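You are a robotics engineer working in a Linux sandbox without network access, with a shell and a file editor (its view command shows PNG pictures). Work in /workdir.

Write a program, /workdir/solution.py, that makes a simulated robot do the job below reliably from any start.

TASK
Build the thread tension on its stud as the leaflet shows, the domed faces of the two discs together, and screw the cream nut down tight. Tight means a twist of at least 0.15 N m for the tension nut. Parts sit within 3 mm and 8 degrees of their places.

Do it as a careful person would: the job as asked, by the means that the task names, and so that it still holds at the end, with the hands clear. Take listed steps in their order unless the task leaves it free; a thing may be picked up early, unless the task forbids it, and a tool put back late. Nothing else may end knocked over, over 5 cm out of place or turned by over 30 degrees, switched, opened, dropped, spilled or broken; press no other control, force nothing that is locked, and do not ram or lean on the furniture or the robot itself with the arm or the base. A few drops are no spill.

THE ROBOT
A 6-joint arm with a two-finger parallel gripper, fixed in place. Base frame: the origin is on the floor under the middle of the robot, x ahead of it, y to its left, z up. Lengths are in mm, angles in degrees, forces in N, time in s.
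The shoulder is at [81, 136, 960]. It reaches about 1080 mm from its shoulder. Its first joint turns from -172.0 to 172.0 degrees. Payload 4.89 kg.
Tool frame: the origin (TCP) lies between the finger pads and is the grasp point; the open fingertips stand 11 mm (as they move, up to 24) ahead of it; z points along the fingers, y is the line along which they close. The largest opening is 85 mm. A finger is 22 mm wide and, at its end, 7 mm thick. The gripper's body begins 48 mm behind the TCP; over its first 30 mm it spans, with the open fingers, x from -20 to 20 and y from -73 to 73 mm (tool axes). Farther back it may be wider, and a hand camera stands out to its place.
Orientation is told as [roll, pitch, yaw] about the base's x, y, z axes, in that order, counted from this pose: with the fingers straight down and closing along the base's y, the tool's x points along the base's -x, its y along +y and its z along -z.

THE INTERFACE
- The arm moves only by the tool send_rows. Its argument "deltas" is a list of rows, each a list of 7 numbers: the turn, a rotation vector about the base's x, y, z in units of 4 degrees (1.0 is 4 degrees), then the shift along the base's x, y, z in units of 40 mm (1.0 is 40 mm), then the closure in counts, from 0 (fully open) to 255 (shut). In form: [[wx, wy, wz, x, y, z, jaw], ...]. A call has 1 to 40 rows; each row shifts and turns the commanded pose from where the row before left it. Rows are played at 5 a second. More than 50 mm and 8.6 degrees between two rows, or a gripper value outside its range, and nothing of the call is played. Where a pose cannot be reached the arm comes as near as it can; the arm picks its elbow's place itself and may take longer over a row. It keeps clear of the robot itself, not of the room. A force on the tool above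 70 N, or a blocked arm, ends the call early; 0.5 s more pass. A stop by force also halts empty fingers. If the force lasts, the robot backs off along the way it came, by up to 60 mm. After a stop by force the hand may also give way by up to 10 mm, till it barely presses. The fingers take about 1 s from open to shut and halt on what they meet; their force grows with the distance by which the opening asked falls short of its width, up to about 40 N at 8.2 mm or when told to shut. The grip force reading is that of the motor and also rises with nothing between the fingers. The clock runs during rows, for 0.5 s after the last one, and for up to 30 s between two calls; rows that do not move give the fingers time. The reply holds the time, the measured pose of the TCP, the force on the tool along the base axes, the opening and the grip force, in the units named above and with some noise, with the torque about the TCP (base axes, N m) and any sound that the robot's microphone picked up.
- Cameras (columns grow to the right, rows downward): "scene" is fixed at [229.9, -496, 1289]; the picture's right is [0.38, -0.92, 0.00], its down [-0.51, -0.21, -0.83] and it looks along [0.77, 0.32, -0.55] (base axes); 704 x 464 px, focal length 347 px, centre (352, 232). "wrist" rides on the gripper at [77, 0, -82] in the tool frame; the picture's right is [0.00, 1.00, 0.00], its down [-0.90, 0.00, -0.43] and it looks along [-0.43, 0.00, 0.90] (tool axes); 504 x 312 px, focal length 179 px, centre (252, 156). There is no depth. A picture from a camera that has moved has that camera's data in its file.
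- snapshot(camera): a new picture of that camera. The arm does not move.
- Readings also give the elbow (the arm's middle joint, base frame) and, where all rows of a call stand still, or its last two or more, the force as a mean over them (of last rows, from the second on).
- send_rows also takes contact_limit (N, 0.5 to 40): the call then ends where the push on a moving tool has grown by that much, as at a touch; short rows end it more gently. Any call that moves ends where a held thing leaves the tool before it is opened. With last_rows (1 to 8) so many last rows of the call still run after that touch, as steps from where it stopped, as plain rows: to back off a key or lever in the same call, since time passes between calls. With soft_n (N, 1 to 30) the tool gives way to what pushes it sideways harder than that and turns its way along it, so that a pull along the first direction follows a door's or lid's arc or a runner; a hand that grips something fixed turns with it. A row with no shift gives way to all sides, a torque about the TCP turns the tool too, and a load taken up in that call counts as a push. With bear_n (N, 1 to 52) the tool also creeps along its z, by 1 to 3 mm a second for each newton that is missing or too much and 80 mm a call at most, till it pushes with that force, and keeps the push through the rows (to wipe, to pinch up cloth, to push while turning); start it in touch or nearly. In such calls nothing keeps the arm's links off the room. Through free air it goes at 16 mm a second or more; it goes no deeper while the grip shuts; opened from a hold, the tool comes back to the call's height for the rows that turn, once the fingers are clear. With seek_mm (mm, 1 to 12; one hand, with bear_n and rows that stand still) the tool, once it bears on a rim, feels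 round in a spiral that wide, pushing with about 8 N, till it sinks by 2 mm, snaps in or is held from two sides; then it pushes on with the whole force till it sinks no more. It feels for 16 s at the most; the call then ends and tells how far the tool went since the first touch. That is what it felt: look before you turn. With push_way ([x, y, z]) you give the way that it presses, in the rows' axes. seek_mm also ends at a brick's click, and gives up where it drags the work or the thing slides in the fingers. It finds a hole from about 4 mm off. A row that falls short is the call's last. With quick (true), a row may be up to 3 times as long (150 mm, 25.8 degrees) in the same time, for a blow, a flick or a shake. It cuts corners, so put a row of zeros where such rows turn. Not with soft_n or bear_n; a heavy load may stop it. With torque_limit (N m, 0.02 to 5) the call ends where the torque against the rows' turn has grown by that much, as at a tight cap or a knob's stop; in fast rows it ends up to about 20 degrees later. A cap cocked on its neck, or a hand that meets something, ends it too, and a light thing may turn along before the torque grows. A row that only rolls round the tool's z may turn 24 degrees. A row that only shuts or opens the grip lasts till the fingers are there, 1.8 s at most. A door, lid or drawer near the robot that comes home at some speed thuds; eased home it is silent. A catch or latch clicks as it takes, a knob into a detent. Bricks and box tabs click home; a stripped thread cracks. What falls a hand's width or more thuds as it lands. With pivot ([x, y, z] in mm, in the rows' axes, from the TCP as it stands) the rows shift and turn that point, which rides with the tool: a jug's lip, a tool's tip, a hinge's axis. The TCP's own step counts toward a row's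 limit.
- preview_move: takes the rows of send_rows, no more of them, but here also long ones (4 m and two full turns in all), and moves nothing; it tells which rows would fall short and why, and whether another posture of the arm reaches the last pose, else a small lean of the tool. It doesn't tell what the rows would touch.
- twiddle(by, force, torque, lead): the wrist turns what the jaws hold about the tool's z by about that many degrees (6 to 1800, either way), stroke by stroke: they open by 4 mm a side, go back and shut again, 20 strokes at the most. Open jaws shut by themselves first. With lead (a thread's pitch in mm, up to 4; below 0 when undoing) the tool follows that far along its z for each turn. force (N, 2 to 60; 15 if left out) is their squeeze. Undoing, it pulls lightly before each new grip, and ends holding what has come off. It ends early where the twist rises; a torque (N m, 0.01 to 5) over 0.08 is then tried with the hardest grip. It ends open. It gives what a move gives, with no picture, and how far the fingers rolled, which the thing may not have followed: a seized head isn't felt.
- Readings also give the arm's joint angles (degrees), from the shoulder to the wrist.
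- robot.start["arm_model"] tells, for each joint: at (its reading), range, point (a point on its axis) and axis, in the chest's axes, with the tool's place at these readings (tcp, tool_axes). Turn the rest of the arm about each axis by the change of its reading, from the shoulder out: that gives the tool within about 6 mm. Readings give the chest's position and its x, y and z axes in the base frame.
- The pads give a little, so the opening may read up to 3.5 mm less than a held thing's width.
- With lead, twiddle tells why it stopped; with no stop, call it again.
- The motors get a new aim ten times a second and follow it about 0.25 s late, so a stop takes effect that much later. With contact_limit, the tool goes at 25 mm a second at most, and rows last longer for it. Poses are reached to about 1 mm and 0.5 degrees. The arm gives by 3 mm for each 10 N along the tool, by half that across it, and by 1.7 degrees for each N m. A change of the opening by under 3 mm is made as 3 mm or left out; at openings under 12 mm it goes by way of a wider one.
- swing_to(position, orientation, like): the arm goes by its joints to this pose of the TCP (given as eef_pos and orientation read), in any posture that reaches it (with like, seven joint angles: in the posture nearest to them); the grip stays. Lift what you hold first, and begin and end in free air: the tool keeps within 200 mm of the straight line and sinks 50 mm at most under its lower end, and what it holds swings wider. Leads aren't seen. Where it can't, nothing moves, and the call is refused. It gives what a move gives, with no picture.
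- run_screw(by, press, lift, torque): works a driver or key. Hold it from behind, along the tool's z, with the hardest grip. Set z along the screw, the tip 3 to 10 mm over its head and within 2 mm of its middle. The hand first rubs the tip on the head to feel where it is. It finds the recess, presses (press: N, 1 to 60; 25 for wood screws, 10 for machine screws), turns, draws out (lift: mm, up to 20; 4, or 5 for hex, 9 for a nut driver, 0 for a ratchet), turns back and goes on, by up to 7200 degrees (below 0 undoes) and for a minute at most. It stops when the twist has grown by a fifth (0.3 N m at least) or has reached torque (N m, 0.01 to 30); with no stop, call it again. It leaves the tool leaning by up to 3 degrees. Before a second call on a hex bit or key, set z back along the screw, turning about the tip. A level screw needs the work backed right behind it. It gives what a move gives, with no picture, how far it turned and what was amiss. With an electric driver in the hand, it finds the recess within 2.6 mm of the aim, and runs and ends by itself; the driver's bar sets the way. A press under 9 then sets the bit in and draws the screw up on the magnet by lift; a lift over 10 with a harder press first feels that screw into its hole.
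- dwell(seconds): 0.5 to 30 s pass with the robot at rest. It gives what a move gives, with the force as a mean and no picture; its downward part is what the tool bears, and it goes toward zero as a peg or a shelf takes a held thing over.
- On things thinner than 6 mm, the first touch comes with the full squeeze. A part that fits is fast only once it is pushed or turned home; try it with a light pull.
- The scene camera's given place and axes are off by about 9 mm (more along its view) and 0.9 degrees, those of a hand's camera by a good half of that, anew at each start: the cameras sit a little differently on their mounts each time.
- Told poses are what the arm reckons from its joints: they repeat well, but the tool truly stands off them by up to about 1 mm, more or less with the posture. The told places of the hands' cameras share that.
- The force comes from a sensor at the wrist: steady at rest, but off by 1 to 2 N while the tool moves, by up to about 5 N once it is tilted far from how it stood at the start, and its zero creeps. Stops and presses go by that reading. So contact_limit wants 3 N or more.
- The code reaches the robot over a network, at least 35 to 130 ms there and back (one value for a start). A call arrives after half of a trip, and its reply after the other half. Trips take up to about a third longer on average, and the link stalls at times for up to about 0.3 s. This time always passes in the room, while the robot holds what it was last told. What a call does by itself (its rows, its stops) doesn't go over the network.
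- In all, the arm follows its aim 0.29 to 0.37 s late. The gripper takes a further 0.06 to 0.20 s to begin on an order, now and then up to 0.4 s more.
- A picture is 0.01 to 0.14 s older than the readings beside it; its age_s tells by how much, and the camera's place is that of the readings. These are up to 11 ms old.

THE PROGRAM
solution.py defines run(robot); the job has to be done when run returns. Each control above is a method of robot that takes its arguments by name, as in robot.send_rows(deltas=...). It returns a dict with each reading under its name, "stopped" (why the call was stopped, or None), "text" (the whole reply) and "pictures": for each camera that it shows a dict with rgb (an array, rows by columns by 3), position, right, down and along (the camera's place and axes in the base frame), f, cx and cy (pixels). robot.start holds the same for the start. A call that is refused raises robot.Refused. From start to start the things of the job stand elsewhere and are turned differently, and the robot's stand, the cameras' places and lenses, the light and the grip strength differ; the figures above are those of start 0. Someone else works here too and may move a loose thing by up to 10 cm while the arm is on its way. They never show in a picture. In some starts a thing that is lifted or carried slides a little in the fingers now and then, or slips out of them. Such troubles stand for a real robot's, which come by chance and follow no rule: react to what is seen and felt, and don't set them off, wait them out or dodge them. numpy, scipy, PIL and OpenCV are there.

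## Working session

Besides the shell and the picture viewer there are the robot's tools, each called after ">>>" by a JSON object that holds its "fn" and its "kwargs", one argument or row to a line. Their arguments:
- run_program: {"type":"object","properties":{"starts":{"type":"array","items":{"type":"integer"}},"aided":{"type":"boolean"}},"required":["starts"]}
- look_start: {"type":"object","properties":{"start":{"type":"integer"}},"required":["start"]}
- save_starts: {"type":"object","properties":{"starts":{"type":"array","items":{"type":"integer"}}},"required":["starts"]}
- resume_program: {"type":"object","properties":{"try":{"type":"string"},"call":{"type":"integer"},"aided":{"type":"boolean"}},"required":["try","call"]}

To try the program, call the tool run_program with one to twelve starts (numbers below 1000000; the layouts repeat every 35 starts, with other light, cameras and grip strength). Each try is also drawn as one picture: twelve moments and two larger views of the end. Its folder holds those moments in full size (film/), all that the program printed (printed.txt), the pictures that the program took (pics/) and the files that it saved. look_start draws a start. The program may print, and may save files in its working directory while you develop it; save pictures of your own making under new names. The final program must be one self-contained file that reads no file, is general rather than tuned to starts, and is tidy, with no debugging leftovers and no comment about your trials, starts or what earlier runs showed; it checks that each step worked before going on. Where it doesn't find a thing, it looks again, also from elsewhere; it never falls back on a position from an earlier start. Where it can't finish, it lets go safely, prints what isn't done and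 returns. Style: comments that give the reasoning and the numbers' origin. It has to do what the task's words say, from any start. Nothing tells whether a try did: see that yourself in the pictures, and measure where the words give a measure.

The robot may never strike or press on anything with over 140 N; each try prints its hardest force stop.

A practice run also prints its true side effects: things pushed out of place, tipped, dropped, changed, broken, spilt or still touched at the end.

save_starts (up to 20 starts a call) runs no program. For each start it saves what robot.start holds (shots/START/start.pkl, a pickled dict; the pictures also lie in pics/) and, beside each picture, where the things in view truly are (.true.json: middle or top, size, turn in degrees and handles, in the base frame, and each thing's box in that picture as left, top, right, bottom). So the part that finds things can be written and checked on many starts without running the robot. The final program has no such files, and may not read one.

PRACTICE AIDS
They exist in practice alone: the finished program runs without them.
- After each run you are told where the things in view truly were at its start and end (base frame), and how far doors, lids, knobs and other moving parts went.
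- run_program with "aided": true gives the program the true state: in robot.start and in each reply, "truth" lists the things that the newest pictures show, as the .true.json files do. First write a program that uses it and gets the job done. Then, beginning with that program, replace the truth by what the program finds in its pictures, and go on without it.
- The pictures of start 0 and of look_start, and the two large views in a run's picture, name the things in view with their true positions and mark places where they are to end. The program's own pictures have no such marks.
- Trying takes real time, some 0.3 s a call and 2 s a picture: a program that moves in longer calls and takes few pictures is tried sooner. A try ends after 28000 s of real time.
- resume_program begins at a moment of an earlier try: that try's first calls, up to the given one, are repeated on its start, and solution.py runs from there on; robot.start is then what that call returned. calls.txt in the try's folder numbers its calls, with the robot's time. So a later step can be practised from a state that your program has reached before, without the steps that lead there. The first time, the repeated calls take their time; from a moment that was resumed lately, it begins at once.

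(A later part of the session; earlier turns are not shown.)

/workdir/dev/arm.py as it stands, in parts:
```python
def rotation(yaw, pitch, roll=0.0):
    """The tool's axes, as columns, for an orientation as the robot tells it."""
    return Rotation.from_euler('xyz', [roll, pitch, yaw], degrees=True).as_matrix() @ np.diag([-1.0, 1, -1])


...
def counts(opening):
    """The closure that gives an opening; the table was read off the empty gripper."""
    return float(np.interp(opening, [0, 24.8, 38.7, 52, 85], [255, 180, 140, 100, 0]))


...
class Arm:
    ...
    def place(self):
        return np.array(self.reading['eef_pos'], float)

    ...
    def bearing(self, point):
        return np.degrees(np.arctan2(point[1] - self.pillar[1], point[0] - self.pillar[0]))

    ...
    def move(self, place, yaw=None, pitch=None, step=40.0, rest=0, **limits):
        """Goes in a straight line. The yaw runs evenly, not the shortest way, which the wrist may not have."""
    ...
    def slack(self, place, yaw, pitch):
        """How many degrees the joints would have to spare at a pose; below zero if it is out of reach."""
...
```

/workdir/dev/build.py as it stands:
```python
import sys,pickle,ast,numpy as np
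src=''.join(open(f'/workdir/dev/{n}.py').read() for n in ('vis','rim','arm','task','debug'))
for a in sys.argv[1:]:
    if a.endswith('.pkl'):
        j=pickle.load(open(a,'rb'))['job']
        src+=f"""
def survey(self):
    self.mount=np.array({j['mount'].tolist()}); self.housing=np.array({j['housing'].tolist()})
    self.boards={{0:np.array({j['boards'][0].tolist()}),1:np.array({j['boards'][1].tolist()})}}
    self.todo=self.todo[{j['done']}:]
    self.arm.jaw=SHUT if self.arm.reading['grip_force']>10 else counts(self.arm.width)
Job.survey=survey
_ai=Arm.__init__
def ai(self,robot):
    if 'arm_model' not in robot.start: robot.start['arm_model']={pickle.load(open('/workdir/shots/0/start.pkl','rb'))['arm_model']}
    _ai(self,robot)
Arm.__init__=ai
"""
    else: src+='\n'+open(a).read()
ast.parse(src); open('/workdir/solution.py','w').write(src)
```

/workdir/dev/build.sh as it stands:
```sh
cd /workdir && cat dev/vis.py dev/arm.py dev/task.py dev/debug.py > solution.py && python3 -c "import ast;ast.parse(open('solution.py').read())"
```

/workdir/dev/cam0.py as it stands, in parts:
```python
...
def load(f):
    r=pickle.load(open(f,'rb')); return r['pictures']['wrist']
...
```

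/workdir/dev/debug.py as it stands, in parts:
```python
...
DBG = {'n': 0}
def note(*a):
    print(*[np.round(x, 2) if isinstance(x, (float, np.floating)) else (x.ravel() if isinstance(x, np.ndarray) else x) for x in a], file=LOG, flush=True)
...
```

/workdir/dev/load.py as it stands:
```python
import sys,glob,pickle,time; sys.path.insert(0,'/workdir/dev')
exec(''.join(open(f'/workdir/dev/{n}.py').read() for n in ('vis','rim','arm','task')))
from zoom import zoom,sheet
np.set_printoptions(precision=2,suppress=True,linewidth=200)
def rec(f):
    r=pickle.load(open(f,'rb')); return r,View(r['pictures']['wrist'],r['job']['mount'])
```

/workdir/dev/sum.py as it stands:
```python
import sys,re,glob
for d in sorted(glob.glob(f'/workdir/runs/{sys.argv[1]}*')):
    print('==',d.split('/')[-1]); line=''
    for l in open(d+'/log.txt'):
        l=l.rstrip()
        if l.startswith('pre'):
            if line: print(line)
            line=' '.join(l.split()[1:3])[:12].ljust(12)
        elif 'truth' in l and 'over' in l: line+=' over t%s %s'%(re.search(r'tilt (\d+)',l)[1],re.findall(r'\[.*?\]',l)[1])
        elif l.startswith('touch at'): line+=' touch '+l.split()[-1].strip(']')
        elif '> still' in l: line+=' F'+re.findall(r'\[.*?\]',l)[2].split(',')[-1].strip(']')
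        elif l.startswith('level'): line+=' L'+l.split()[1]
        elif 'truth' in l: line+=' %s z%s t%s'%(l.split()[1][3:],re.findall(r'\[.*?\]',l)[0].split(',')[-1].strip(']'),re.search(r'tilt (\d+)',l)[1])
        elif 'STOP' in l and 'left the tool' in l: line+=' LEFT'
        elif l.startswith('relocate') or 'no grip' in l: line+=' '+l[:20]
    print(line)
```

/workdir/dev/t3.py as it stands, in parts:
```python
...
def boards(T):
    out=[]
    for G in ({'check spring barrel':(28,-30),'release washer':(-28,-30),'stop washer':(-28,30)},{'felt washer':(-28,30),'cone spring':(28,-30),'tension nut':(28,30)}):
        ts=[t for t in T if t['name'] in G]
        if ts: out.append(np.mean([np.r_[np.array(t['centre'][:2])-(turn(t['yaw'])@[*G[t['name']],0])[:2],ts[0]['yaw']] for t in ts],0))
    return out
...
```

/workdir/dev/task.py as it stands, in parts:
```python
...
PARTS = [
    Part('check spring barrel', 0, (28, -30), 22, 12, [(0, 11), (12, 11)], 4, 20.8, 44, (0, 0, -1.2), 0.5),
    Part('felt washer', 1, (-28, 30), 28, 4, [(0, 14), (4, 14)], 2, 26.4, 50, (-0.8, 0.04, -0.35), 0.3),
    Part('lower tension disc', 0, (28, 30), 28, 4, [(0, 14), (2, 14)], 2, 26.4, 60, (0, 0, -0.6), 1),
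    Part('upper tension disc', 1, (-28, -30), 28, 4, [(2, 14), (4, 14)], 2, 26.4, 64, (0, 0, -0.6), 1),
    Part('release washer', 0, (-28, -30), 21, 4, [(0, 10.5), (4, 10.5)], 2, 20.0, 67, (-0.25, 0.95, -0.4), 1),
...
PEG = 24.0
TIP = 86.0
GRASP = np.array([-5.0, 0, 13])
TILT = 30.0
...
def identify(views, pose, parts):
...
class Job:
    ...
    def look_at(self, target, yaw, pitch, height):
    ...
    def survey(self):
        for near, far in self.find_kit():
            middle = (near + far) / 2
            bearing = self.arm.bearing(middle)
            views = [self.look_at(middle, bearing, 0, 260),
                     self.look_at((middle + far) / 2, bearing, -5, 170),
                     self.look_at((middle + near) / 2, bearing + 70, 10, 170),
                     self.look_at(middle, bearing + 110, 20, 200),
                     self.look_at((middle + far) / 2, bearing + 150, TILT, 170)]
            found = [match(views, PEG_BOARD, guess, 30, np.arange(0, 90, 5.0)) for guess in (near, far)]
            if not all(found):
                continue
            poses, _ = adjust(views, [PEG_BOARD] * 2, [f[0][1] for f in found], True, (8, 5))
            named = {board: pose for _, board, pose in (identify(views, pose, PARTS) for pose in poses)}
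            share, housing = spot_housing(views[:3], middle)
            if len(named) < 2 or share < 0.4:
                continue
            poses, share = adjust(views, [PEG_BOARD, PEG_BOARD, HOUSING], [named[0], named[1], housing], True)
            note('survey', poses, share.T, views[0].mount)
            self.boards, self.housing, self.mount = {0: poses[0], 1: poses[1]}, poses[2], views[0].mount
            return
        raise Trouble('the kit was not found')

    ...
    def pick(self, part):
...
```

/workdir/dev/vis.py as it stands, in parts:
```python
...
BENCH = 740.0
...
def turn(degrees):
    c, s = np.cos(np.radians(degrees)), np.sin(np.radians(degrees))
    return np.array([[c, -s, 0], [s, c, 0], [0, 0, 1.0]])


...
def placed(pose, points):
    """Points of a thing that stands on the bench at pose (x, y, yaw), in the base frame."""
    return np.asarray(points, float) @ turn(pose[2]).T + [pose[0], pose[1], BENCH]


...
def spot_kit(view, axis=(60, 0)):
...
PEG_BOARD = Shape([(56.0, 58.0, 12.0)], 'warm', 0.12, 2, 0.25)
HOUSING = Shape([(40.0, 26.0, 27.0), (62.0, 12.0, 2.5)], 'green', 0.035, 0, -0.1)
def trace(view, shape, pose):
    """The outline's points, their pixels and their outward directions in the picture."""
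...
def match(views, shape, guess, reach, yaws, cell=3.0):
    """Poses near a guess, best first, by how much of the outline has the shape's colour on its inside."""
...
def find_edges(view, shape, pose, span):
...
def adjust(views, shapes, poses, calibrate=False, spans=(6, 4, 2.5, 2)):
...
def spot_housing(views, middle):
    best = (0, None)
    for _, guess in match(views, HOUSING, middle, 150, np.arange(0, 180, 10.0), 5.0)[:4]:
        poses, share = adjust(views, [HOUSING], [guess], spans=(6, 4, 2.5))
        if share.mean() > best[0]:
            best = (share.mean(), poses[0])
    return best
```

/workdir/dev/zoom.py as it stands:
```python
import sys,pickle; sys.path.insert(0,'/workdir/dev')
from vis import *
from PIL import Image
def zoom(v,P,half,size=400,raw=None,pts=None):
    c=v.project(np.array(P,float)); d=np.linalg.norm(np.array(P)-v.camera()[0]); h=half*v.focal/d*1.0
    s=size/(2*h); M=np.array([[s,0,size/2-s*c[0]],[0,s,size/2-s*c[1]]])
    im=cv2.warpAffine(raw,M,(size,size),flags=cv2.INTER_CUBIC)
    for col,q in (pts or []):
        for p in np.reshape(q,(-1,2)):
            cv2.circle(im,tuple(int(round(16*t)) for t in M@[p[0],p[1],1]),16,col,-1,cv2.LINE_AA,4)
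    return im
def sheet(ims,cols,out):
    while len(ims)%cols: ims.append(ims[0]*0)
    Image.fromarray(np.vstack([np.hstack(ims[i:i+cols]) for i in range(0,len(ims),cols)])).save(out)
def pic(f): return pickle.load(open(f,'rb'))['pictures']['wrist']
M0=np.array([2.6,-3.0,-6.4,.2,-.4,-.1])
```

```bash
cd /workdir; python3 dev/sum.py 017_start17; sed -n 1,22p runs/017_start17/log.txt | cut -c1-260; cat > dev/t9.py <<'E'
exec(open('/workdir/dev/load.py').read())
fs=sorted(glob.glob('runs/017_start23/0[1-6]*.pkl'))
R=[rec(f) for f in fs]
sheet([np.array(r['pictures']['wrist']['rgb']) for r,v in R],2,'dev/m1.png')
views=[v for r,v in R[1:]]
sc,a,b=spot_kit(R[0][1],(60,0)); print(sc,a,b)
found=[match(views,PEG_BOARD,g,30,np.arange(0,90,5.0)) for g in (a,b)]
print(found)
poses,sh=adjust(views,[PEG_BOARD]*2,[f[0][1] for f in found],True,(8,5)); print(poses,sh.T)
print([identify(views,p,PARTS) for p in poses])
print(spot_housing(views[:3],(a+b)/2))
print(match(views[:3], HOUSING, (a+b)/2, 150, np.arange(0, 180, 10.0), 5.0)[:4])
E
python3 dev/t9.py
```

```text
== 017_start17
check spring over t13 [ 1.57 -0.17 -6.31] F 1.81 touch 6.31 L78.0 L77.8 L77.5 fail z 824.0 t12 after z 816.0 t1
felt washer  over t1 [ 0.19 -0.13  0.08] F 1.88 touch  L70.0 L43.3 after z 785.0 t0
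lower tensio over t0 [-0.41  0.16 -0.31] F 2.13 touch  L70.3 L55.4 after z 789.0 t0
upper tensio over t180 [-0.48  0.15  0.11] F 1.5 touch 0.09 L69.8 L57.5 after z 793.0 t180
release wash over t0 [ 0.95 -0.13  0.1 ] F 1.76 touch -0.19 L70.0 L65.0 after z 797.0 t0
cone spring  over t0 [ 0.07 -0.04  0.59] F 2.06 touch -0.09 L66.7 after z 807.0 t0
stop washer  over t0 [-0.22  0.13 -0.1 ] F 2.02 touch  L76.1 after z 817.0 t0
tension nut  over t0 [ 0.05 -0.    0.5 ] F 2.06 touch  L84.7 after z 831.0 t0
survey [ 441.84 -365.06  197.41  753.29 -432.91  153.34  620.18 -437.77   -0.11] [0.84 0.12 0.92 0.96 0.51 0.98 0.94 0.57 1.   1.   0.87 0.78 0.84 0.97 0.94] [  1.18  -1.4  -14.85  -0.24  -0.62  -0.28]
pre check spring barrel 134.3 [-0.25 -0.5  -4.  ] 0.95 0.04 [ 406.14 -344.81  768.  ]
  > grip 36.0 [406.2, -342.4, 780.7] [0.3, 29.8, 89.4] F [0.39, -1.86, 2.02] w 20.9 43.4  
  truth 08_over [617.0, -437.0, 840.0] tilt 13 off(level frame) [ 1.57 -0.17 -6.31] w 20.9
  > STOP 45.2 [616.3, -435.9, 849.0] [-0.3, 30.0, 112.0] F [0.2, -0.8, 1.8] w 20.9 43.5 stopped in row 12: the force on the tool changed by as much as was asked; the commanded pose now lies on the row's line, as far along as the tool got 
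  > touch 45.2 [616.3, -435.9, 849.0] [-0.3, 30.0, 112.0] F [0.2, -0.8, 1.8] w 20.9 43.5 stopped in row 12: the force on the tool changed by as much as was asked; the commanded pose now lies on the row's line, as far along as the tool got 
  > still 46.3 [616.3, -436.0, 849.0] [-0.3, 30.0, 112.0] F [0.09, -0.98, 1.81] w 20.9 44.2  
touch at [-2.93 -0.78  6.31]
  > seek 56.5 [619.4, -436.0, 841.0] [0.0, 29.8, 112.2] F [0.34, -2.36, 3.69] w 20.9 43.8 stopped in row 10: it sank and bears again, or is held from two sides; the commanded pose is now the measured one 
level 78.0 44 [ 0.17 -0.78]
  > seek 60.1 [619.5, -436.0, 840.8] [0.2, 29.5, 112.2] F [0.13, -1.33, 4.43] w 20.9 43.8 stopped in row 10: it sank and bears again, or is held from two sides; the commanded pose is now the measured one 
level 77.8 44 [ 0.27 -0.78]
  > seek 63.3 [619.3, -436.1, 840.5] [-0.1, 29.5, 112.1] F [-0.8, -0.64, 4.36] w 20.9 43.8 stopped in row 10: it sank and bears again, or is held from two sides; the commanded pose is now the measured one 
level 77.5 44 [ 0.07 -0.88]
  truth 09_fail [620.0, -438.0, 824.0] tilt 12 off(level frame) [ 0.55  0.02 -5.79] w 20.9
  truth 10_after [620.0, -438.0, 816.0] tilt 1 off(level frame) [  0.65  -0.02 -56.29] w 36.0
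pre felt washer 151.16 [ 0.5  0.  -2. ] 0.81 0.14 [ 764.85 -472.28  766.  ]
  > grip 75.1 [764.4, -469.8, 779.9] [-0.2, 30.0, 117.4] F [-0.47, -1.65, 2.37] w 26.5 43.8  
  truth 12_over [618.0, -439.0, 842.0] tilt 1 off(level frame) [ 0.19 -0.13  0.08] w 26.5
  > STOP 84.8 [617.4, -436.6, 842.0] [-0.4, 30.4, 112.1] F [0.1, -1.2, 2.2] w 26.5 43.8 stopped in row 17: the force on the tool changed by as much as was asked; the commanded pose now lies on the row's line, as far along as the tool got 
  > touch 84.8 [617.4, -436.6, 842.0] [-0.4, 30.4, 112.1] F [0.1, -1.2, 2.2] w 26.5 43.8 stopped in row 17: the force on the tool changed by as much as was asked; the commanded pose now lies on the row's line, as far along as the tool got 
  > still 85.9 [617.4, -436.7, 842.0] [-0.4, 30.4, 112.0] F [-0.04, -1.2, 1.88] w 26.5 44.0  
1.421154 [280. 635.   0.] [350. 845.   0.]
[[(np.float64(0.5752819515764713), array([280., 644.,   0.]))], [(np.float64(0.6513214260339737), array([350., 860.,   0.]))]]
[[279.12 641.88  -0.22]
 [345.74 857.16   1.06]] [[0.49 0.3  0.34 0.47 0.35]
 [0.4  0.72 0.53 0.61 0.52]]
[(np.float64(0.05483382738403446), 0, array([279.12, 641.88, 269.78])), (np.float64(0.06093630365519781), 1, array([345.74, 857.16, 271.06]))]
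(np.float64(0.34075630252100836), array([387.99, 671.22,  91.32]))
[(np.float64(0.576661080121994), array([385., 670.,  90.])), (np.float64(0.3475182354450226), array([275., 725.,   0.])), (np.float64(0.3057125359773636), array([335., 725.,   0.])), (np.float64(0.27304714173078537), array([360., 650.,  90.]))]
```

View /workdir/dev/m1.png

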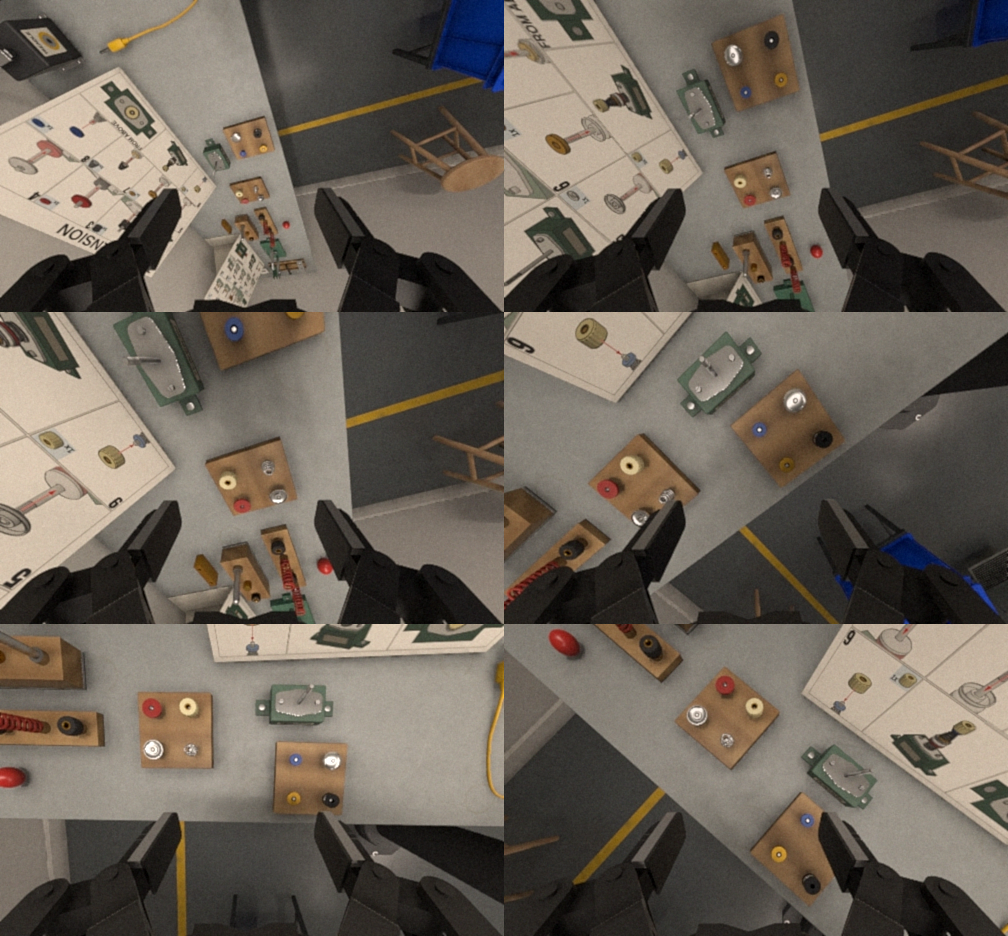

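```bash
cd /workdir; cat > dev/t9.py <<'E'
exec(open('/workdir/dev/load.py').read())
fs=sorted(glob.glob('runs/017_start23/0[1-6]*.pkl'))
R=[rec(f) for f in fs]
views=[v for r,v in R[1:]]
sc,a,b=spot_kit(R[0][1],(60,0)); print(sc,a,b)
found=[match(views,PEG_BOARD,g,30,np.arange(0,90,5.0)) for g in (a,b)]
poses=[f[0][1] for f in found]
for sp in (8,5,8,5,4,3,2):
    poses,sh=adjust(views,[PEG_BOARD]*2,poses,True,(sp,)); print(sp,poses.ravel(),sh.T.ravel(),views[0].mount)
print(spot_housing(views[:3],(a+b)/2))
ims=[]
for (r,_),v in list(zip(R[1:],views))[:4]:
    for p in poses:
        pts,found,o,n=find_edges(v,PEG_BOARD,p,3)
        ims.append(zoom(v,placed(p,[0,0,12]),100,300,np.array(r['pictures']['wrist']['rgb']),[((255,0,0),found),((0,255,0),trace(v,PEG_BOARD,p)[1][::3])]))
sheet(ims,4,'dev/m1.png')
E
python3 dev/t9.py; grep -h survey runs/01[467]*/log.txt | sed 's/.*\] \[//' 
```

```text
1.421154 [280. 635.   0.] [350. 845.   0.]
8 [279.47 642.01  -0.55 345.95 857.2    0.91] [0.19 0.03 0.29 0.24 0.13 0.43 0.31 0.26 0.16 0.17] [ 3.27 -2.94  6.33 -0.88  0.17 -0.78]
5 [279.12 641.88  -0.22 345.74 857.16   1.06] [0.49 0.3  0.34 0.47 0.35 0.4  0.72 0.53 0.61 0.52] [ 3.13 -4.8   9.83 -1.18  0.18 -0.68]
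8 [278.97 641.61  -0.13 345.89 857.18   1.05] [0.3  0.22 0.3  0.34 0.24 0.43 0.43 0.41 0.27 0.34] [ 4.87 -2.76  7.62 -0.83 -0.1  -0.85]
5 [279.02 641.88  -0.1  345.69 857.2    1.07] [0.44 0.28 0.34 0.46 0.38 0.44 0.73 0.53 0.56 0.52] [ 3.09 -4.35  9.93 -1.09  0.18 -0.7 ]
4 [279.15 641.8   -0.08 345.59 857.2    1.14] [0.51 0.29 0.37 0.48 0.36 0.37 0.74 0.52 0.64 0.53] [ 3.07 -5.73 10.5  -1.35  0.19 -0.72]
3 [278.48 642.6   -0.83 346.19 857.4    0.75] [0.53 0.17 0.46 0.53 0.38 0.63 0.76 0.35 0.73 0.67] [ 1.7  -4.03 12.49 -0.98  0.37 -0.12]
2 [278.23 643.09  -1.16 346.49 857.45   0.61] [0.46 0.22 0.44 0.52 0.44 0.74 0.74 0.34 0.74 0.71] [ 1.57 -3.03 13.21 -0.76  0.36  0.1 ]
(np.float64(0.3406162464985994), array([386.29, 671.71,  90.58]))
 2.26  1.1  -3.74 -0.06  0.43 -0.06]
 1.58 -5.29 -3.11 -0.6   0.04 -0.29]
 4.64 -2.28 -1.31  0.26 -0.09 -0.4 ]
-0.16 -0.99 -6.69  0.29 -0.02 -0.35]
 4.39 -0.97 -9.11 -0.05  0.09 -0.17]
 3.58  0.05 -1.45  0.07 -0.29  0.17]
-2.05 -7.5  -1.64  0.06  0.04 -0.51]
 1.79  2.34  5.51  0.09  0.12 -0.44]
 5.46 -2.89 -5.8  -0.56  0.05 -0.02]
-0.08 -3.57 -4.92 -0.16 -0.2   0.74]
 3.43  3.1   0.34 -0.5  -0.37  0.33]
 3.18 -1.85  4.72  0.44 -0.09  0.09]
-4.78 -2.83  1.83 -0.13 -0.08  0.24]
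 4.35 -0.94 -9.04 -0.03  0.11 -0.23]
 1.75  2.26  5.46  0.08  0.13 -0.47]
 3.43  3.09  0.36 -0.49 -0.37  0.32]
-4.7  -5.04 -2.48 -0.05 -0.31 -0.28]
 0.64  4.75  1.   -0.32  0.05 -0.05]
-3.53 -5.55  5.85 -0.27 -0.82 -0.12]
-6.07  0.46  2.35 -0.39  0.16  0.36]
 3.77  2.5  -3.94  0.12 -0.66 -0.11]
  1.18  -1.4  -14.85  -0.24  -0.62  -0.28]
-2.49 -0.01 -3.64  0.1  -0.45 -0.21]
-0.22 -1.84  3.45 -0.25  0.3   0.6 ]
-4.44 -2.69  0.85 -0.19  0.31 -0.58]
-4.7   0.15 -4.82 -0.58 -0.85  0.47]
 3.03 -1.57  7.29 -0.24 -0.47 -0.21]
```

View /workdir/dev/m1.png

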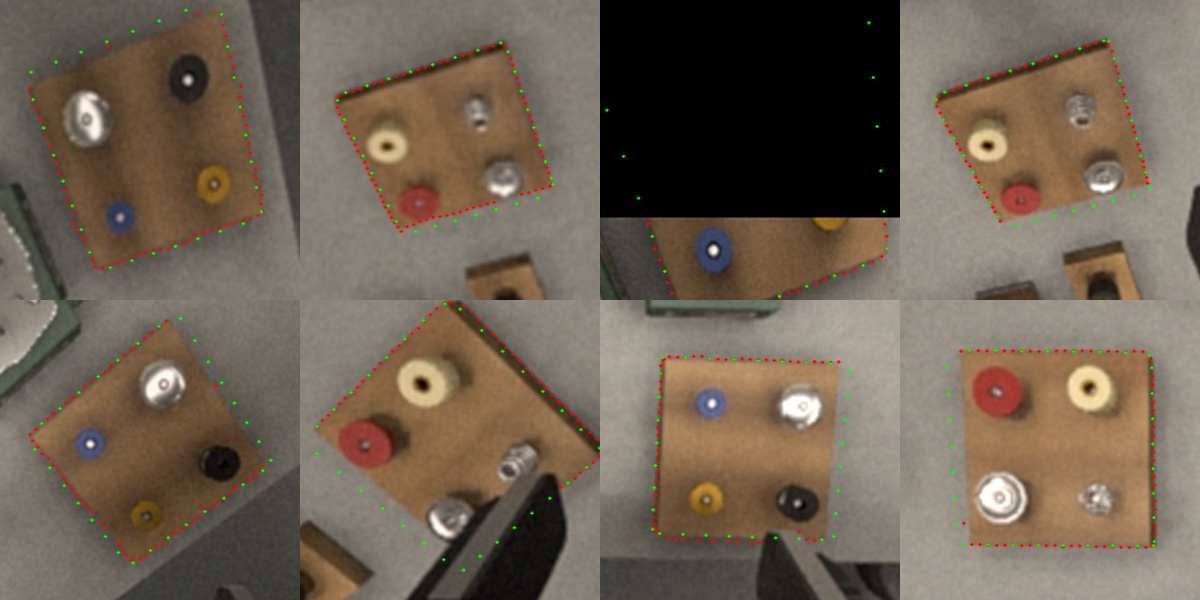

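```bash
cd /workdir; cat > dev/t9.py <<'E'
exec(open('/workdir/dev/load.py').read())
from multiprocessing import Pool
cv2.setNumThreads(1)
def one(d):
    fs=sorted(glob.glob(d+'/0[1-6]*.pkl'))
    R=[rec(f) for f in fs]
    views=[v for r,v in R[1:]]
    for v in views: v.mount=np.zeros(6)
    t0=time.process_time()
    sc,a,b=spot_kit(R[0][1],(60,0))
    found=[match(views,PEG_BOARD,g,30,np.arange(0,90,5.0)) for g in (a,b)]
    poses,_=adjust(views,[PEG_BOARD]*2,[f[0][1] for f in found],True,(8,5))
    named={board:pose for _,board,pose in (identify(views,pose,PARTS) for pose in poses)}
    poses,sh0=adjust(views,[PEG_BOARD]*2,[named[0],named[1]],True,(6,4,2.5))
    share,housing=spot_housing(views[:3],(a+b)/2)
    poses,sh=adjust(views,[PEG_BOARD,PEG_BOARD,HOUSING],[*poses,housing],True)
    T={t['name']:t for r,_ in R for t in r['truth']}
    e=[np.linalg.norm((placed(poses[p.board],[*p.peg,0])-T[p.name]['centre'])[:2]) for p in PARTS if p.name in T]
    return '%s %s hs %.2f %s mount %s H %s err %.1f t %.1f'%(d[5:],sh0.mean(0),share,sh.mean(0),views[0].mount,poses[2],max(e),time.process_time()-t0)
with Pool(6) as p:
    for l in p.map(one,sorted(glob.glob('runs/01[47]*'))): print(l)
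E
nproc; python3 dev/t9.py
```

```text
2multiprocessing.pool.RemoteTraceback: 
"""
Traceback (most recent call last):
  File "/workdir/dev/t9.py", line 14, in one
    poses,sh0=adjust(views,[PEG_BOARD]*2,[named[0],named[1]],True,(6,4,2.5))
                                                   ~~~~~^^^
KeyError: 1
"""

The above exception was the direct cause of the following exception:

Traceback (most recent call last):
  File "/workdir/dev/t9.py", line 21, in <module>
    for l in p.map(one,sorted(glob.glob('runs/01[47]*'))): print(l)
             ~~~~~^^^^^^^^^^^^^^^^^^^^^^^^^^^^^^^^^^^^^^^
KeyError: 1
```

```bash
cd /workdir; sed -i 's/^    poses,sh0=adjust/    if len(named)<2: return d+" NOT NAMED %s %s %s %s"%(sc,a,b,fs)\n    poses,sh0=adjust/; s/Pool(6)/Pool(2)/' dev/t9.py; python3 dev/t9.py
```

```text
014_start10 [0.7  0.89] hs 0.85 [0.65 0.9  0.86] mount [ 2.26  1.1  -3.74 -0.06  0.43 -0.06] H [ 669.56 -489.13    0.04] err 1.6 t 5.4
014_start11 [0.76 0.91] hs 0.91 [0.74 0.91 0.94] mount [ 1.58 -5.3  -3.12 -0.6   0.04 -0.29] H [389.1  668.15  89.98] err 2.5 t 6.1
014_start2 [0.77 0.93] hs 0.88 [0.76 0.93 0.88] mount [ 4.66 -2.28 -1.29  0.26 -0.1  -0.4 ] H [387.39 720.13  90.01] err 0.8 t 4.8
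014_start21 [0.86 0.7 ] hs 0.92 [0.86 0.7  0.95] mount [-0.16 -0.98 -6.69  0.29 -0.02 -0.35] H [170.14 719.49  45.23] err 1.2 t 5.2
014_start26 [0.9  0.63] hs 0.85 [0.9  0.63 0.87] mount [ 4.39 -0.96 -9.11 -0.05  0.1  -0.17] H [628.83 387.66   0.18] err 1.9 t 5.6
runs/014_start32 NOT NAMED 1.4140832 [ 325. -810.    0.] [ 310.  -475.     7.5] ['runs/014_start32/01_kit.pkl', 'runs/014_start32/02_look.pkl', 'runs/014_start32/03_look.pkl', 'runs/014_start32/04_look.pkl', 'runs/014_start32/05_look.pkl', 'runs/014_start32/06_look.pkl']
014_start4 [0.81 0.9 ] hs 0.84 [0.81 0.91 0.84] mount [-2.05 -7.49 -1.64  0.06  0.04 -0.51] H [ 671.61 -538.21    0.07] err 1.8 t 5.5
014_start5 [0.79 0.88] hs 0.88 [0.77 0.88 0.87] mount [ 1.79  2.34  5.5   0.09  0.12 -0.44] H [388.28 670.3   90.03] err 1.4 t 4.8
014_start6 [0.66 0.81] hs 0.87 [0.65 0.81 0.89] mount [ 5.46 -2.89 -5.8  -0.56  0.05 -0.02] H [438.59 719.84  89.9 ] err 1.3 t 4.7
014_start7 [0.85 0.87] hs 0.87 [0.85 0.87 0.87] mount [-0.07 -3.57 -4.92 -0.16 -0.2   0.74] H [ 719.35 -488.37    0.17] err 1.5 t 5.2
014_start8 [0.78 0.89] hs 0.78 [0.77 0.9  0.78] mount [ 3.43  3.1   0.34 -0.5  -0.37  0.33] H [387.5  669.69  90.11] err 0.9 t 5.0
014_start9 [0.6  0.88] hs 0.87 [0.59 0.89 0.88] mount [ 3.18 -1.85  4.72  0.44 -0.09  0.09] H [ 719.97 -438.39   -0.07] err 0.9 t 4.9
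017_start12 [0.7  0.97] hs 0.85 [0.7  0.97 0.87] mount [-4.7  -5.04 -2.48 -0.05 -0.31 -0.28] H [388.39 720.25  90.03] err 1.2 t 5.3
017_start13 [0.93 0.92] hs 0.85 [0.93 0.92 0.87] mount [ 0.65  4.75  1.   -0.32  0.05 -0.05] H [ 669.42 -437.21   -0.1 ] err 1.1 t 5.4
017_start14 [0.85 0.93] hs 0.85 [0.82 0.93 0.83] mount [-3.53 -5.56  5.85 -0.27 -0.82 -0.12] H [ 769.87 -487.43    0.28] err 1.2 t 5.1
017_start15 [0.84 0.95] hs 0.87 [0.83 0.95 0.84] mount [-6.07  0.46  2.35 -0.39  0.16  0.36] H [ 719.26 -437.85   -0.13] err 0.9 t 5.4
017_start16 [0.66 0.88] hs 0.89 [0.66 0.88 0.88] mount [ 3.77  2.5  -3.95  0.12 -0.66 -0.11] H [ 670.73 -437.68   -0.11] err 1.2 t 5.0
017_start17 [0.68 0.9 ] hs 0.83 [0.67 0.9  0.88] mount [  1.18  -1.4  -14.85  -0.24  -0.62  -0.28] H [ 620.18 -437.77   -0.11] err 0.6 t 4.9
017_start18 [0.78 0.84] hs 0.84 [0.78 0.84 0.86] mount [-2.49 -0.01 -3.65  0.1  -0.45 -0.21] H [ 670.37 -487.79    0.03] err 0.9 t 5.1
017_start19 [0.69 0.87] hs 0.86 [0.68 0.87 0.87] mount [-0.22 -1.85  3.45 -0.25  0.3   0.6 ] H [ 670.81 -488.65   -0.09] err 1.8 t 5.0
017_start20 [0.81 0.92] hs 0.91 [0.8  0.92 0.91] mount [-4.44 -2.69  0.85 -0.19  0.31 -0.58] H [ 720.81 -438.29    0.14] err 1.2 t 5.4
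017_start22 [0.71 0.94] hs 0.89 [0.69 0.94 0.88] mount [-4.71  0.15 -4.82 -0.58 -0.85  0.47] H [388.62 719.76  90.07] err 1.1 t 5.4
017_start23 [0.67 0.93] hs 0.66 [0.65 0.93 0.76] mount [ 0.98  1.16  4.77 -0.23  0.56 -0.03] H [388.53 670.25  90.35] err 1.6 t 6.2
017_start24 [0.67 0.89] hs 0.80 [0.64 0.91 0.81] mount [ 3.02 -1.56  7.29 -0.24 -0.47 -0.21] H [ 719.25 -437.83    0.06] err 1.2 t 4.7
```

```bash
cd /workdir; for d in runs/01[2-7]*; do grep -H -E "truth.*over|left the tool" $d/log.txt 2>/dev/null | python3 -c "
import sys,re
for i,l in enumerate(sys.stdin):
    if 'left the tool' in l: print(l[:200].rstrip()); continue
    o=[float(x) for x in re.findall(r'\[(.*?)\]',l)[1].split()]; t=int(re.search(r'tilt (\d+)',l)[1]); t=min(t,180-t)
    if abs(o[2])>1.9 or t>4: print(i,l.rstrip()[:200])
"; done; ls runs/014_start32 | head -20; sed -n 1,60p runs/013_start3/calls.txt | cut -c1-200 | tail -25
```

```text
runs/013_start1/log.txt:  > STOP 37.2 [669.6, -454.0, 882.6] [-0.1, 29.9, 113.2] F [0.64, -2.24, -0.99] w 0.0 19.7 stopped in row 6: the held thing left the tool; the commanded pose is now the measure
1 runs/013_start1/log.txt:  truth 09_over [672.0, -395.0, 746.0] tilt 180 off(level frame) [103.51   7.58 -94.27] w 0.0
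1 runs/013_start3/log.txt:  truth 13_over [721.0, -488.0, 834.0] tilt 1 off(level frame) [-0.56 -0.18 -2.09] w 26.5
5 runs/013_start3/log.txt:  truth 29_over [720.0, -488.0, 840.0] tilt 0 off(level frame) [-0.54 -0.04 -1.99] w 18.5
6 runs/013_start3/log.txt:  truth 33_over [721.0, -489.0, 834.0] tilt 1 off(level frame) [-0.79 -0.15 -1.93] w 16.8
runs/014_start26/log.txt:  > STOP 273.4 [566.3, 383.3, 883.5] [0.0, 29.9, -175.6] F [0.4, 0.0, 0.0] w 0.0 20.3 stopped in row 4: the held thing left the tool; the commanded pose is now the measured on
8 runs/014_start26/log.txt:  truth 37_over [581.0, 329.0, 746.0] tilt 180 off(level frame) [ 52.54  54.84 -94.22] w 0.0
0 runs/014_start5/log.txt:  truth 09_over [388.0, 670.0, 833.0] tilt 1 off(level frame) [ 0.51 -0.12 -6.62] w 20.7
3 runs/014_start8/log.txt:  truth 21_over [386.0, 669.0, 839.0] tilt 178 off(level frame) [ 1.71 -0.15  3.03] w 26.4
1 runs/017_start12/log.txt:  truth 11_over [387.0, 717.0, 847.0] tilt 0 off(level frame) [ 3.38 -0.83  4.92] w 26.4
2 runs/017_start12/log.txt:  truth 14_over [387.0, 717.0, 845.0] tilt 2 off(level frame) [ 3.01 -0.74  2.19] w 26.4
7 runs/017_start12/log.txt:  truth 29_over [387.0, 717.0, 848.0] tilt 1 off(level frame) [ 3.07 -0.45  2.41] w 24.0
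2 runs/017_start13/log.txt:  truth 14_over [667.0, -438.0, 844.0] tilt 2 off(level frame) [ 0.65 -0.14  1.99] w 26.4
0 runs/017_start17/log.txt:  truth 08_over [617.0, -437.0, 840.0] tilt 13 off(level frame) [ 1.57 -0.17 -6.31] w 20.9
01_kit.pkl
02_look.pkl
03_look.pkl
04_look.pkl
05_look.pkl
06_look.pkl
07_pre.pkl
08_side.pkl
09_over.pkl
10_after.pkl
11_pre.pkl
12_side.pkl
13_over.pkl
14_after.pkl
15_pre.pkl
16_side.pkl
17_over.pkl
18_after.pkl
19_pre.pkl
20_side.pkl
36 60.9 s send_rows
37 63.0 s send_rows
38 64.8 s send_rows
39 66.1 s send_rows
40 68.2 s send_rows
41 68.2 s snapshot
42 69.4 s send_rows
43 70.7 s send_rows
44 70.8 s snapshot
45 72.1 s send_rows
46 73.2 s send_rows
47 83.1 s send_rows
48 84.7 s send_rows
49 86.4 s send_rows
50 86.4 s snapshot
51 88.2 s send_rows
52 89.7 s send_rows
53 89.8 s snapshot
54 90.8 s send_rows
55 92.3 s send_rows
56 94.4 s send_rows
57 96.1 s send_rows
58 97.5 s send_rows
59 99.4 s send_rows
60 99.4 s snapshot
```

```bash
cd /workdir; python3 dev/sum.py 017_start12;  python3 dev/sum.py 017_start13; grep -E "grip|^pre|touch at" runs/017_start12/log.txt | cut -c1-150; cat > dev/t10.py <<'E'
exec(open('/workdir/dev/load.py').read())
ims=[]
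for f in sorted(glob.glob('runs/017_start12/*_over.pkl')):
    r,v=rec(f); a=r['arm']; P=np.array(a['eef_pos'])+rotation(a['orientation'][2],a['orientation'][1])@GRASP
    ims.append(zoom(v,P,40,300,np.array(r['pictures']['wrist']['rgb'])))
for f in sorted(glob.glob('runs/017_start17/*_over.pkl')):
    r,v=rec(f); a=r['arm']; P=np.array(a['eef_pos'])+rotation(a['orientation'][2],a['orientation'][1])@GRASP
    ims.append(zoom(v,P,40,300,np.array(r['pictures']['wrist']['rgb'])))
sheet(ims,4,'dev/m1.png')
E
python3 dev/t10.py
```

```text
== 017_start12
check spring over t0 [ 0.91 -0.09 -0.09] F 1.89 touch -0.31 L40.2 after z 777.0 t0
felt washer  over t0 [ 3.38 -0.83  4.92] F 3.61 touch -5.32 L69.9 L46.2 after z 785.0 t0
lower tensio over t2 [ 3.01 -0.74  2.19] F 2.16 touch  L70.2 L57.5 after z 789.0 t0
upper tensio over t179 [ 0.57 -0.36  0.02] F 1.82 touch -3.51 L61.0 after z 793.0 t180
release wash over t1 [0.84 0.34 0.37] F 1.83 touch -0.18 L65.2 after z 797.0 t0
cone spring  over t1 [-0.17 -0.21 -0.09] F 2.52 touch -0.21 L67.2 after z 807.0 t0
stop washer  over t1 [ 0.42 -0.76 -0.12] F 1.64 touch 0.02 L75.9 after z 817.0 t0
tension nut  over t1 [ 3.07 -0.45  2.41] F 2.22 touch -2.81 L84.7 after z 831.0 t0
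== 017_start13
check spring over t1 [-0.55 -0.72 -0.5 ] F -0.6 touch  L39.7 after z 777.0 t0
felt washer  over t0 [ 0.87 -1.21  0.21] F -0.69 touch  L70.0 L43.2 after z 785.0 t0
lower tensio over t2 [ 0.65 -0.14  1.99] F -0.45 touch  L69.9 L56.9 after z 789.0 t0
upper tensio over t180 [-0.02 -0.43  0.62] F -0.77 touch  L58.0 after z 793.0 t180
release wash over t0 [-1.32  0.36 -0.31] F -1.3 touch  L64.5 after z 797.0 t0
cone spring  over t0 [-0.56 -0.11 -0.09] F -0.36 touch  L66.2 after z 807.0 t0
stop washer  over t0 [-0.55 -0.03 -0.31] F 0.12 touch 0.01 L75.9 after z 817.0 t0
tension nut  over t0 [ 0.29 -0.17 -0.3 ] F -0.72 touch -0.19 L84.9 after z 831.0 t0
pre check spring barrel 149.36 [ 0.25  0.25 -4.  ] 0.98 0.04 [263.58 557.72 768.  ]
  > grip 33.1 [262.0, 556.6, 781.4] [0.3, 30.3, -140.6] F [-1.23, 0.89, 2.26] w 20.8 35.5  
touch at [ 1.67 -1.41 -0.31]
pre felt washer 135.59 [ 0.5  -0.25 -2.  ] 0.81 0.17 [405.53 870.28 766.  ]
  > grip 72.4 [403.6, 869.7, 780.2] [0.4, 30.4, -155.9] F [-1.35, -0.06, 1.47] w 26.4 35.0  
touch at [ 1.8  -1.66 -5.32]
pre lower tension disc 155.05 [ 0.  0. -2.] 0.81 0.02 [321.62 542.5  766.  ]
  > grip 116.2 [319.5, 541.2, 780.2] [-0.1, 29.9, -140.8] F [-0.39, 0.41, 2.87] w 26.4 34.5  
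touch at [ 1.64 -1.9  -2.3 ]
pre upper tension disc 132.24 [ 0.5  0.  -2. ] 0.94 0.02 [345.85 864.08 766.  ]
  > grip 154.0 [344.1, 863.6, 780.2] [0.1, 30.3, -156.1] F [-1.28, 0.52, 2.47] w 26.4 34.4  
touch at [ 0.88 -1.11 -3.51]
pre release washer 148.9 [-0.25 -0.5  -2.  ] 0.95 0.12 [277.79 611.89 766.  ]
  > grip 193.6 [276.5, 609.5, 780.7] [-0.4, 29.5, -140.9] F [-0.23, -0.24, 3.69] w 19.6 34.6  
touch at [ 1.79 -2.5  -0.18]
pre cone spring 133.77 [-0.5   0.75 -3.  ] 0.71 0.01 [351.64 808.38 767.  ]
  > grip 226.7 [349.7, 807.6, 781.0] [-0.3, 30.3, -156.3] F [-0.97, -0.21, 2.44] w 18.4 34.8  
touch at [ 1.4  -1.4  -0.21]
pre stop washer 154.12 [ 0.25  0.25 -2.  ] 0.84 0.02 [335.83 596.66 766.  ]
  > grip 262.5 [334.0, 595.7, 780.4] [0.1, 29.6, -140.7] F [-1.3, 0.7, 5.89] w 16.8 35.2  
touch at [ 2.5  -1.61  0.02]
pre tension nut 137.27 [ 0.75  0.   -4.  ] 0.91 0.03 [411.32 814.58 768.  ]
  > grip 295.8 [409.7, 813.4, 781.4] [0.0, 30.3, -156.2] F [-1.18, -0.58, 1.47] w 24.0 35.1  
touch at [ 1.44 -1.45 -2.81]
```

View /workdir/dev/m1.png

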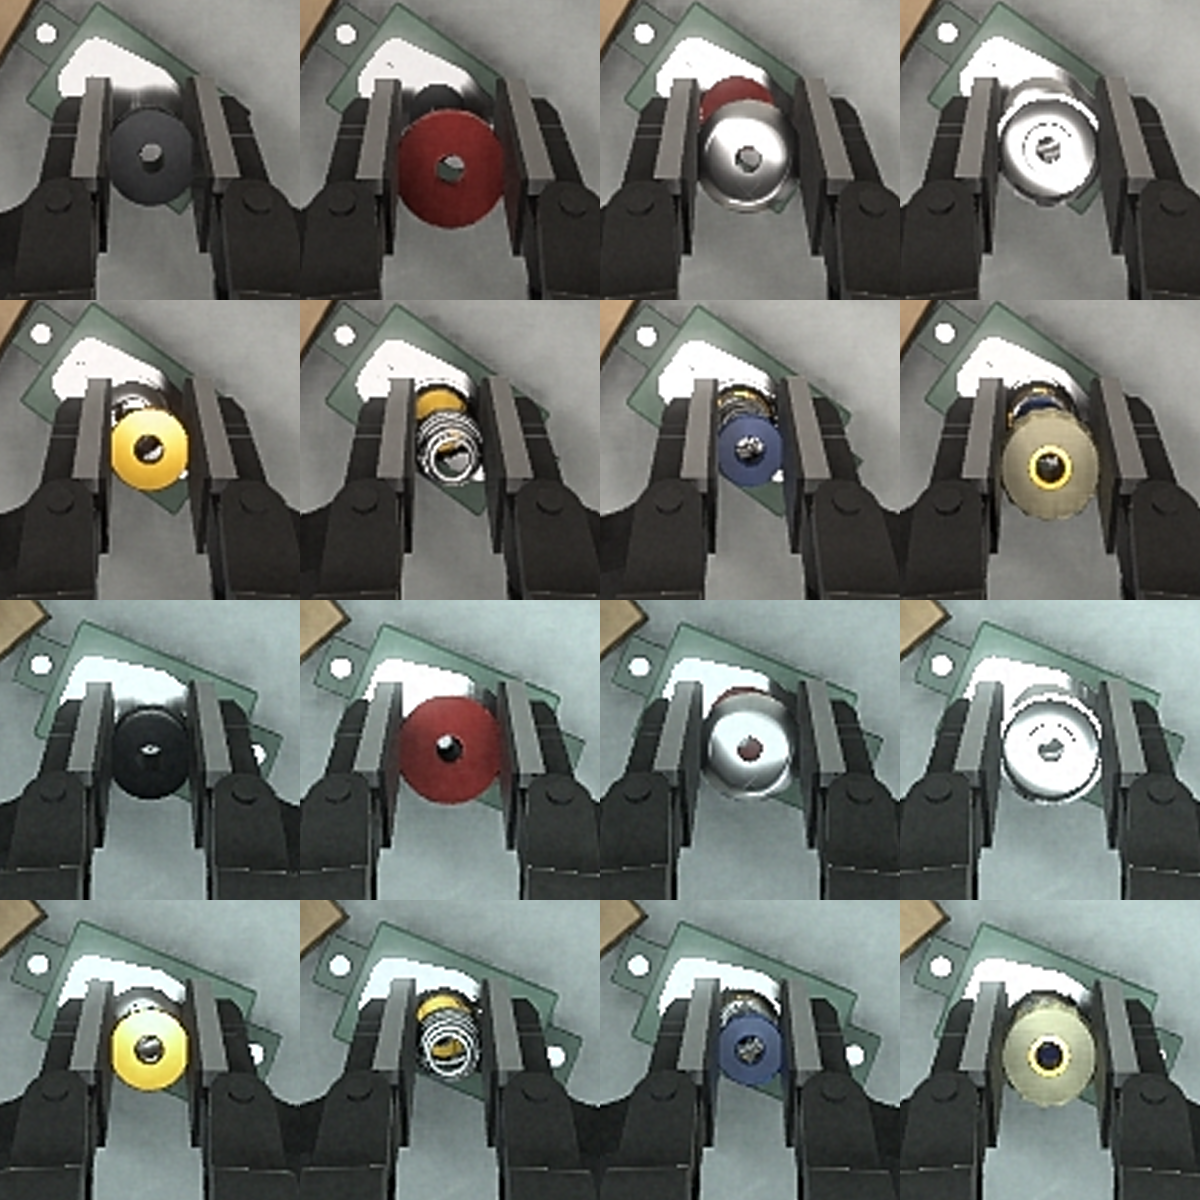

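```bash
cd /workdir; python3 - <<'E'
s=open('dev/task.py').read()
old=s[s.index("            share, housing = spot_housing(views[:3], middle)"):s.index("            note('survey'")]
new='''            if len(named) < 2:
                continue
            poses, _ = adjust(views, [PEG_BOARD] * 2, [named[0], named[1]], True, (6, 4, 2.5))
            share, housing = spot_housing(views[:3], middle)
            if share < 0.4:
                continue
            poses, share = adjust(views, [PEG_BOARD, PEG_BOARD, HOUSING], [*poses, housing], True)
            self.stations = stations
'''
s=s.replace(old,new)
old=s[s.index("            views = [self.look_at(middle, bearing, 0, 260),"):s.index("            found = [match(views")]
new='''            stations = [(middle, bearing, 0, 260),
                        ((middle + far) / 2, bearing, -5, 170),
                        ((middle + near) / 2, bearing + 70, 10, 170),
                        (middle, bearing + 110, 20, 200),
                        ((middle + far) / 2, bearing + 150, TILT, 170)]
            views = [self.look_at(*station) for station in stations]
'''
s=s.replace(old,new)
open('dev/task.py','w').write(s)
E
cat > dev/x3.py <<'E'
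def work(self):
    arm=self.arm
    self.survey()
    rng=np.random.default_rng(int(abs(self.housing[0]*1000)))
    def all_truth():
        return {(t['name'],tuple(t['centre'])):t for t in DBG['truth'] or []}
    seen=[]
    for k,part in enumerate(PARTS):
        hold=self.pick(part)
        tip=placed(self.housing,[0,0,TIP])
        here=arm.place.copy()
        f=rng.uniform(0.1,0.9)
        mid=here+f*np.r_[(tip-here)[:2],0]
        pitch=rng.choice([30,30,60,70,-10])
        if arm.slack(mid,arm.yaw,pitch)<0: pitch=60
        arm.move(mid,arm.yaw,pitch)
        arm.jaw=counts(50)
        d=np.r_[(tip-here)[:2],0]; d/=np.linalg.norm(d)
        arm.move(arm.place+d*40,step=12,rest=3)
        note('drop',part.name,mid,pitch,arm.reading.get('sound'))
        arm.jaw=0.0
        arm.move(np.r_[arm.place[:2],BENCH+170],arm.yaw,30)
        cands=[]
        for st in self.stations[::-1]:
            self.look_at(*st)
            cands+=[t for t in DBG['truth'] if t['name'] in part.name]
        pegs=[placed(self.boards[p.board],[*p.peg,PEG+p.height/2]) for p in PARTS[k+1:]]+seen
        cands=[t for t in cands if all(np.linalg.norm(t['centre']-q)>4 for q in pegs)]
        self.todo.pop(0)
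        if not cands:
            note('landed nowhere'); continue
        t=cands[0]; c=np.array(t['centre'],float); seen.append(c)
        note('landed',part.name,c,t['tilt'],'dist',np.linalg.norm((c-mid)[:2]),'in housing frame',turn(self.housing[2]).T@(c-tip))
        b=arm.bearing(c)
        for y,p,h in ((b-50,-20,115),(b+50,-20,115),(b+150,30,115),(b+150,30,65)):
            self.look_at(c+rng.normal(0,3,3),y,p,h if h>100 or np.linalg.norm((c-tip)[:2])>90 else 110)
        arm.move(np.r_[arm.place[:2],BENCH+135])
Job.work=work
E
python3 dev/build.py dev/x3.py; python3 -c "
import json;print(json.load(open('shots/0/pics/000_scene.true.json'))[:2] if isinstance(json.load(open('shots/0/pics/000_scene.true.json')),list) else list(json.load(open('shots/0/pics/000_scene.true.json')).items())[:2])" | cut -c1-900
```

```text
[('time_s', 0.0), ('things', [{'name': 'check spring barrel', 'centre': [595.0, -369.0, 770.0], 'size': [22.0, 21.0, 12.0], 'yaw': -172.0, 'tilt': 0, 'foot_top_z': [764.0, 776.0], 'box': [358, 363, 371, 379]}, {'name': 'felt washer', 'centre': [902.0, -480.0, 766.0], 'size': [28.0, 27.0, 4.0], 'yaw': 173.0, 'tilt': 0, 'foot_top_z': [764.0, 768.0], 'box': [451, 276, 464, 285]}, {'name': 'tension disc', 'centre': [604.0, -428.0, 766.0], 'size': [28.0, 27.0, 4.0], 'yaw': -172.0, 'tilt': 0, 'foot_top_z': [764.0, 768.0], 'box': [391, 373, 408, 388]}, {'name': 'tension disc', 'centre': [910.0, -421.0, 766.0], 'size': [28.0, 27.0, 4.0], 'yaw': 173.0, 'tilt': 180, 'foot_top_z': [764.0, 768.0], 'box': [426, 267, 438, 276]}, {'name': 'release washer', 'centre': [651.0, -360.0, 766.0], 'size': [21.0, 20.0, 4.0], 'yaw': -172.0, 'tilt': 0, 'foot_top_z': [764.0, 768.0], 'box': [365, 341, 377, 352]}, {
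```

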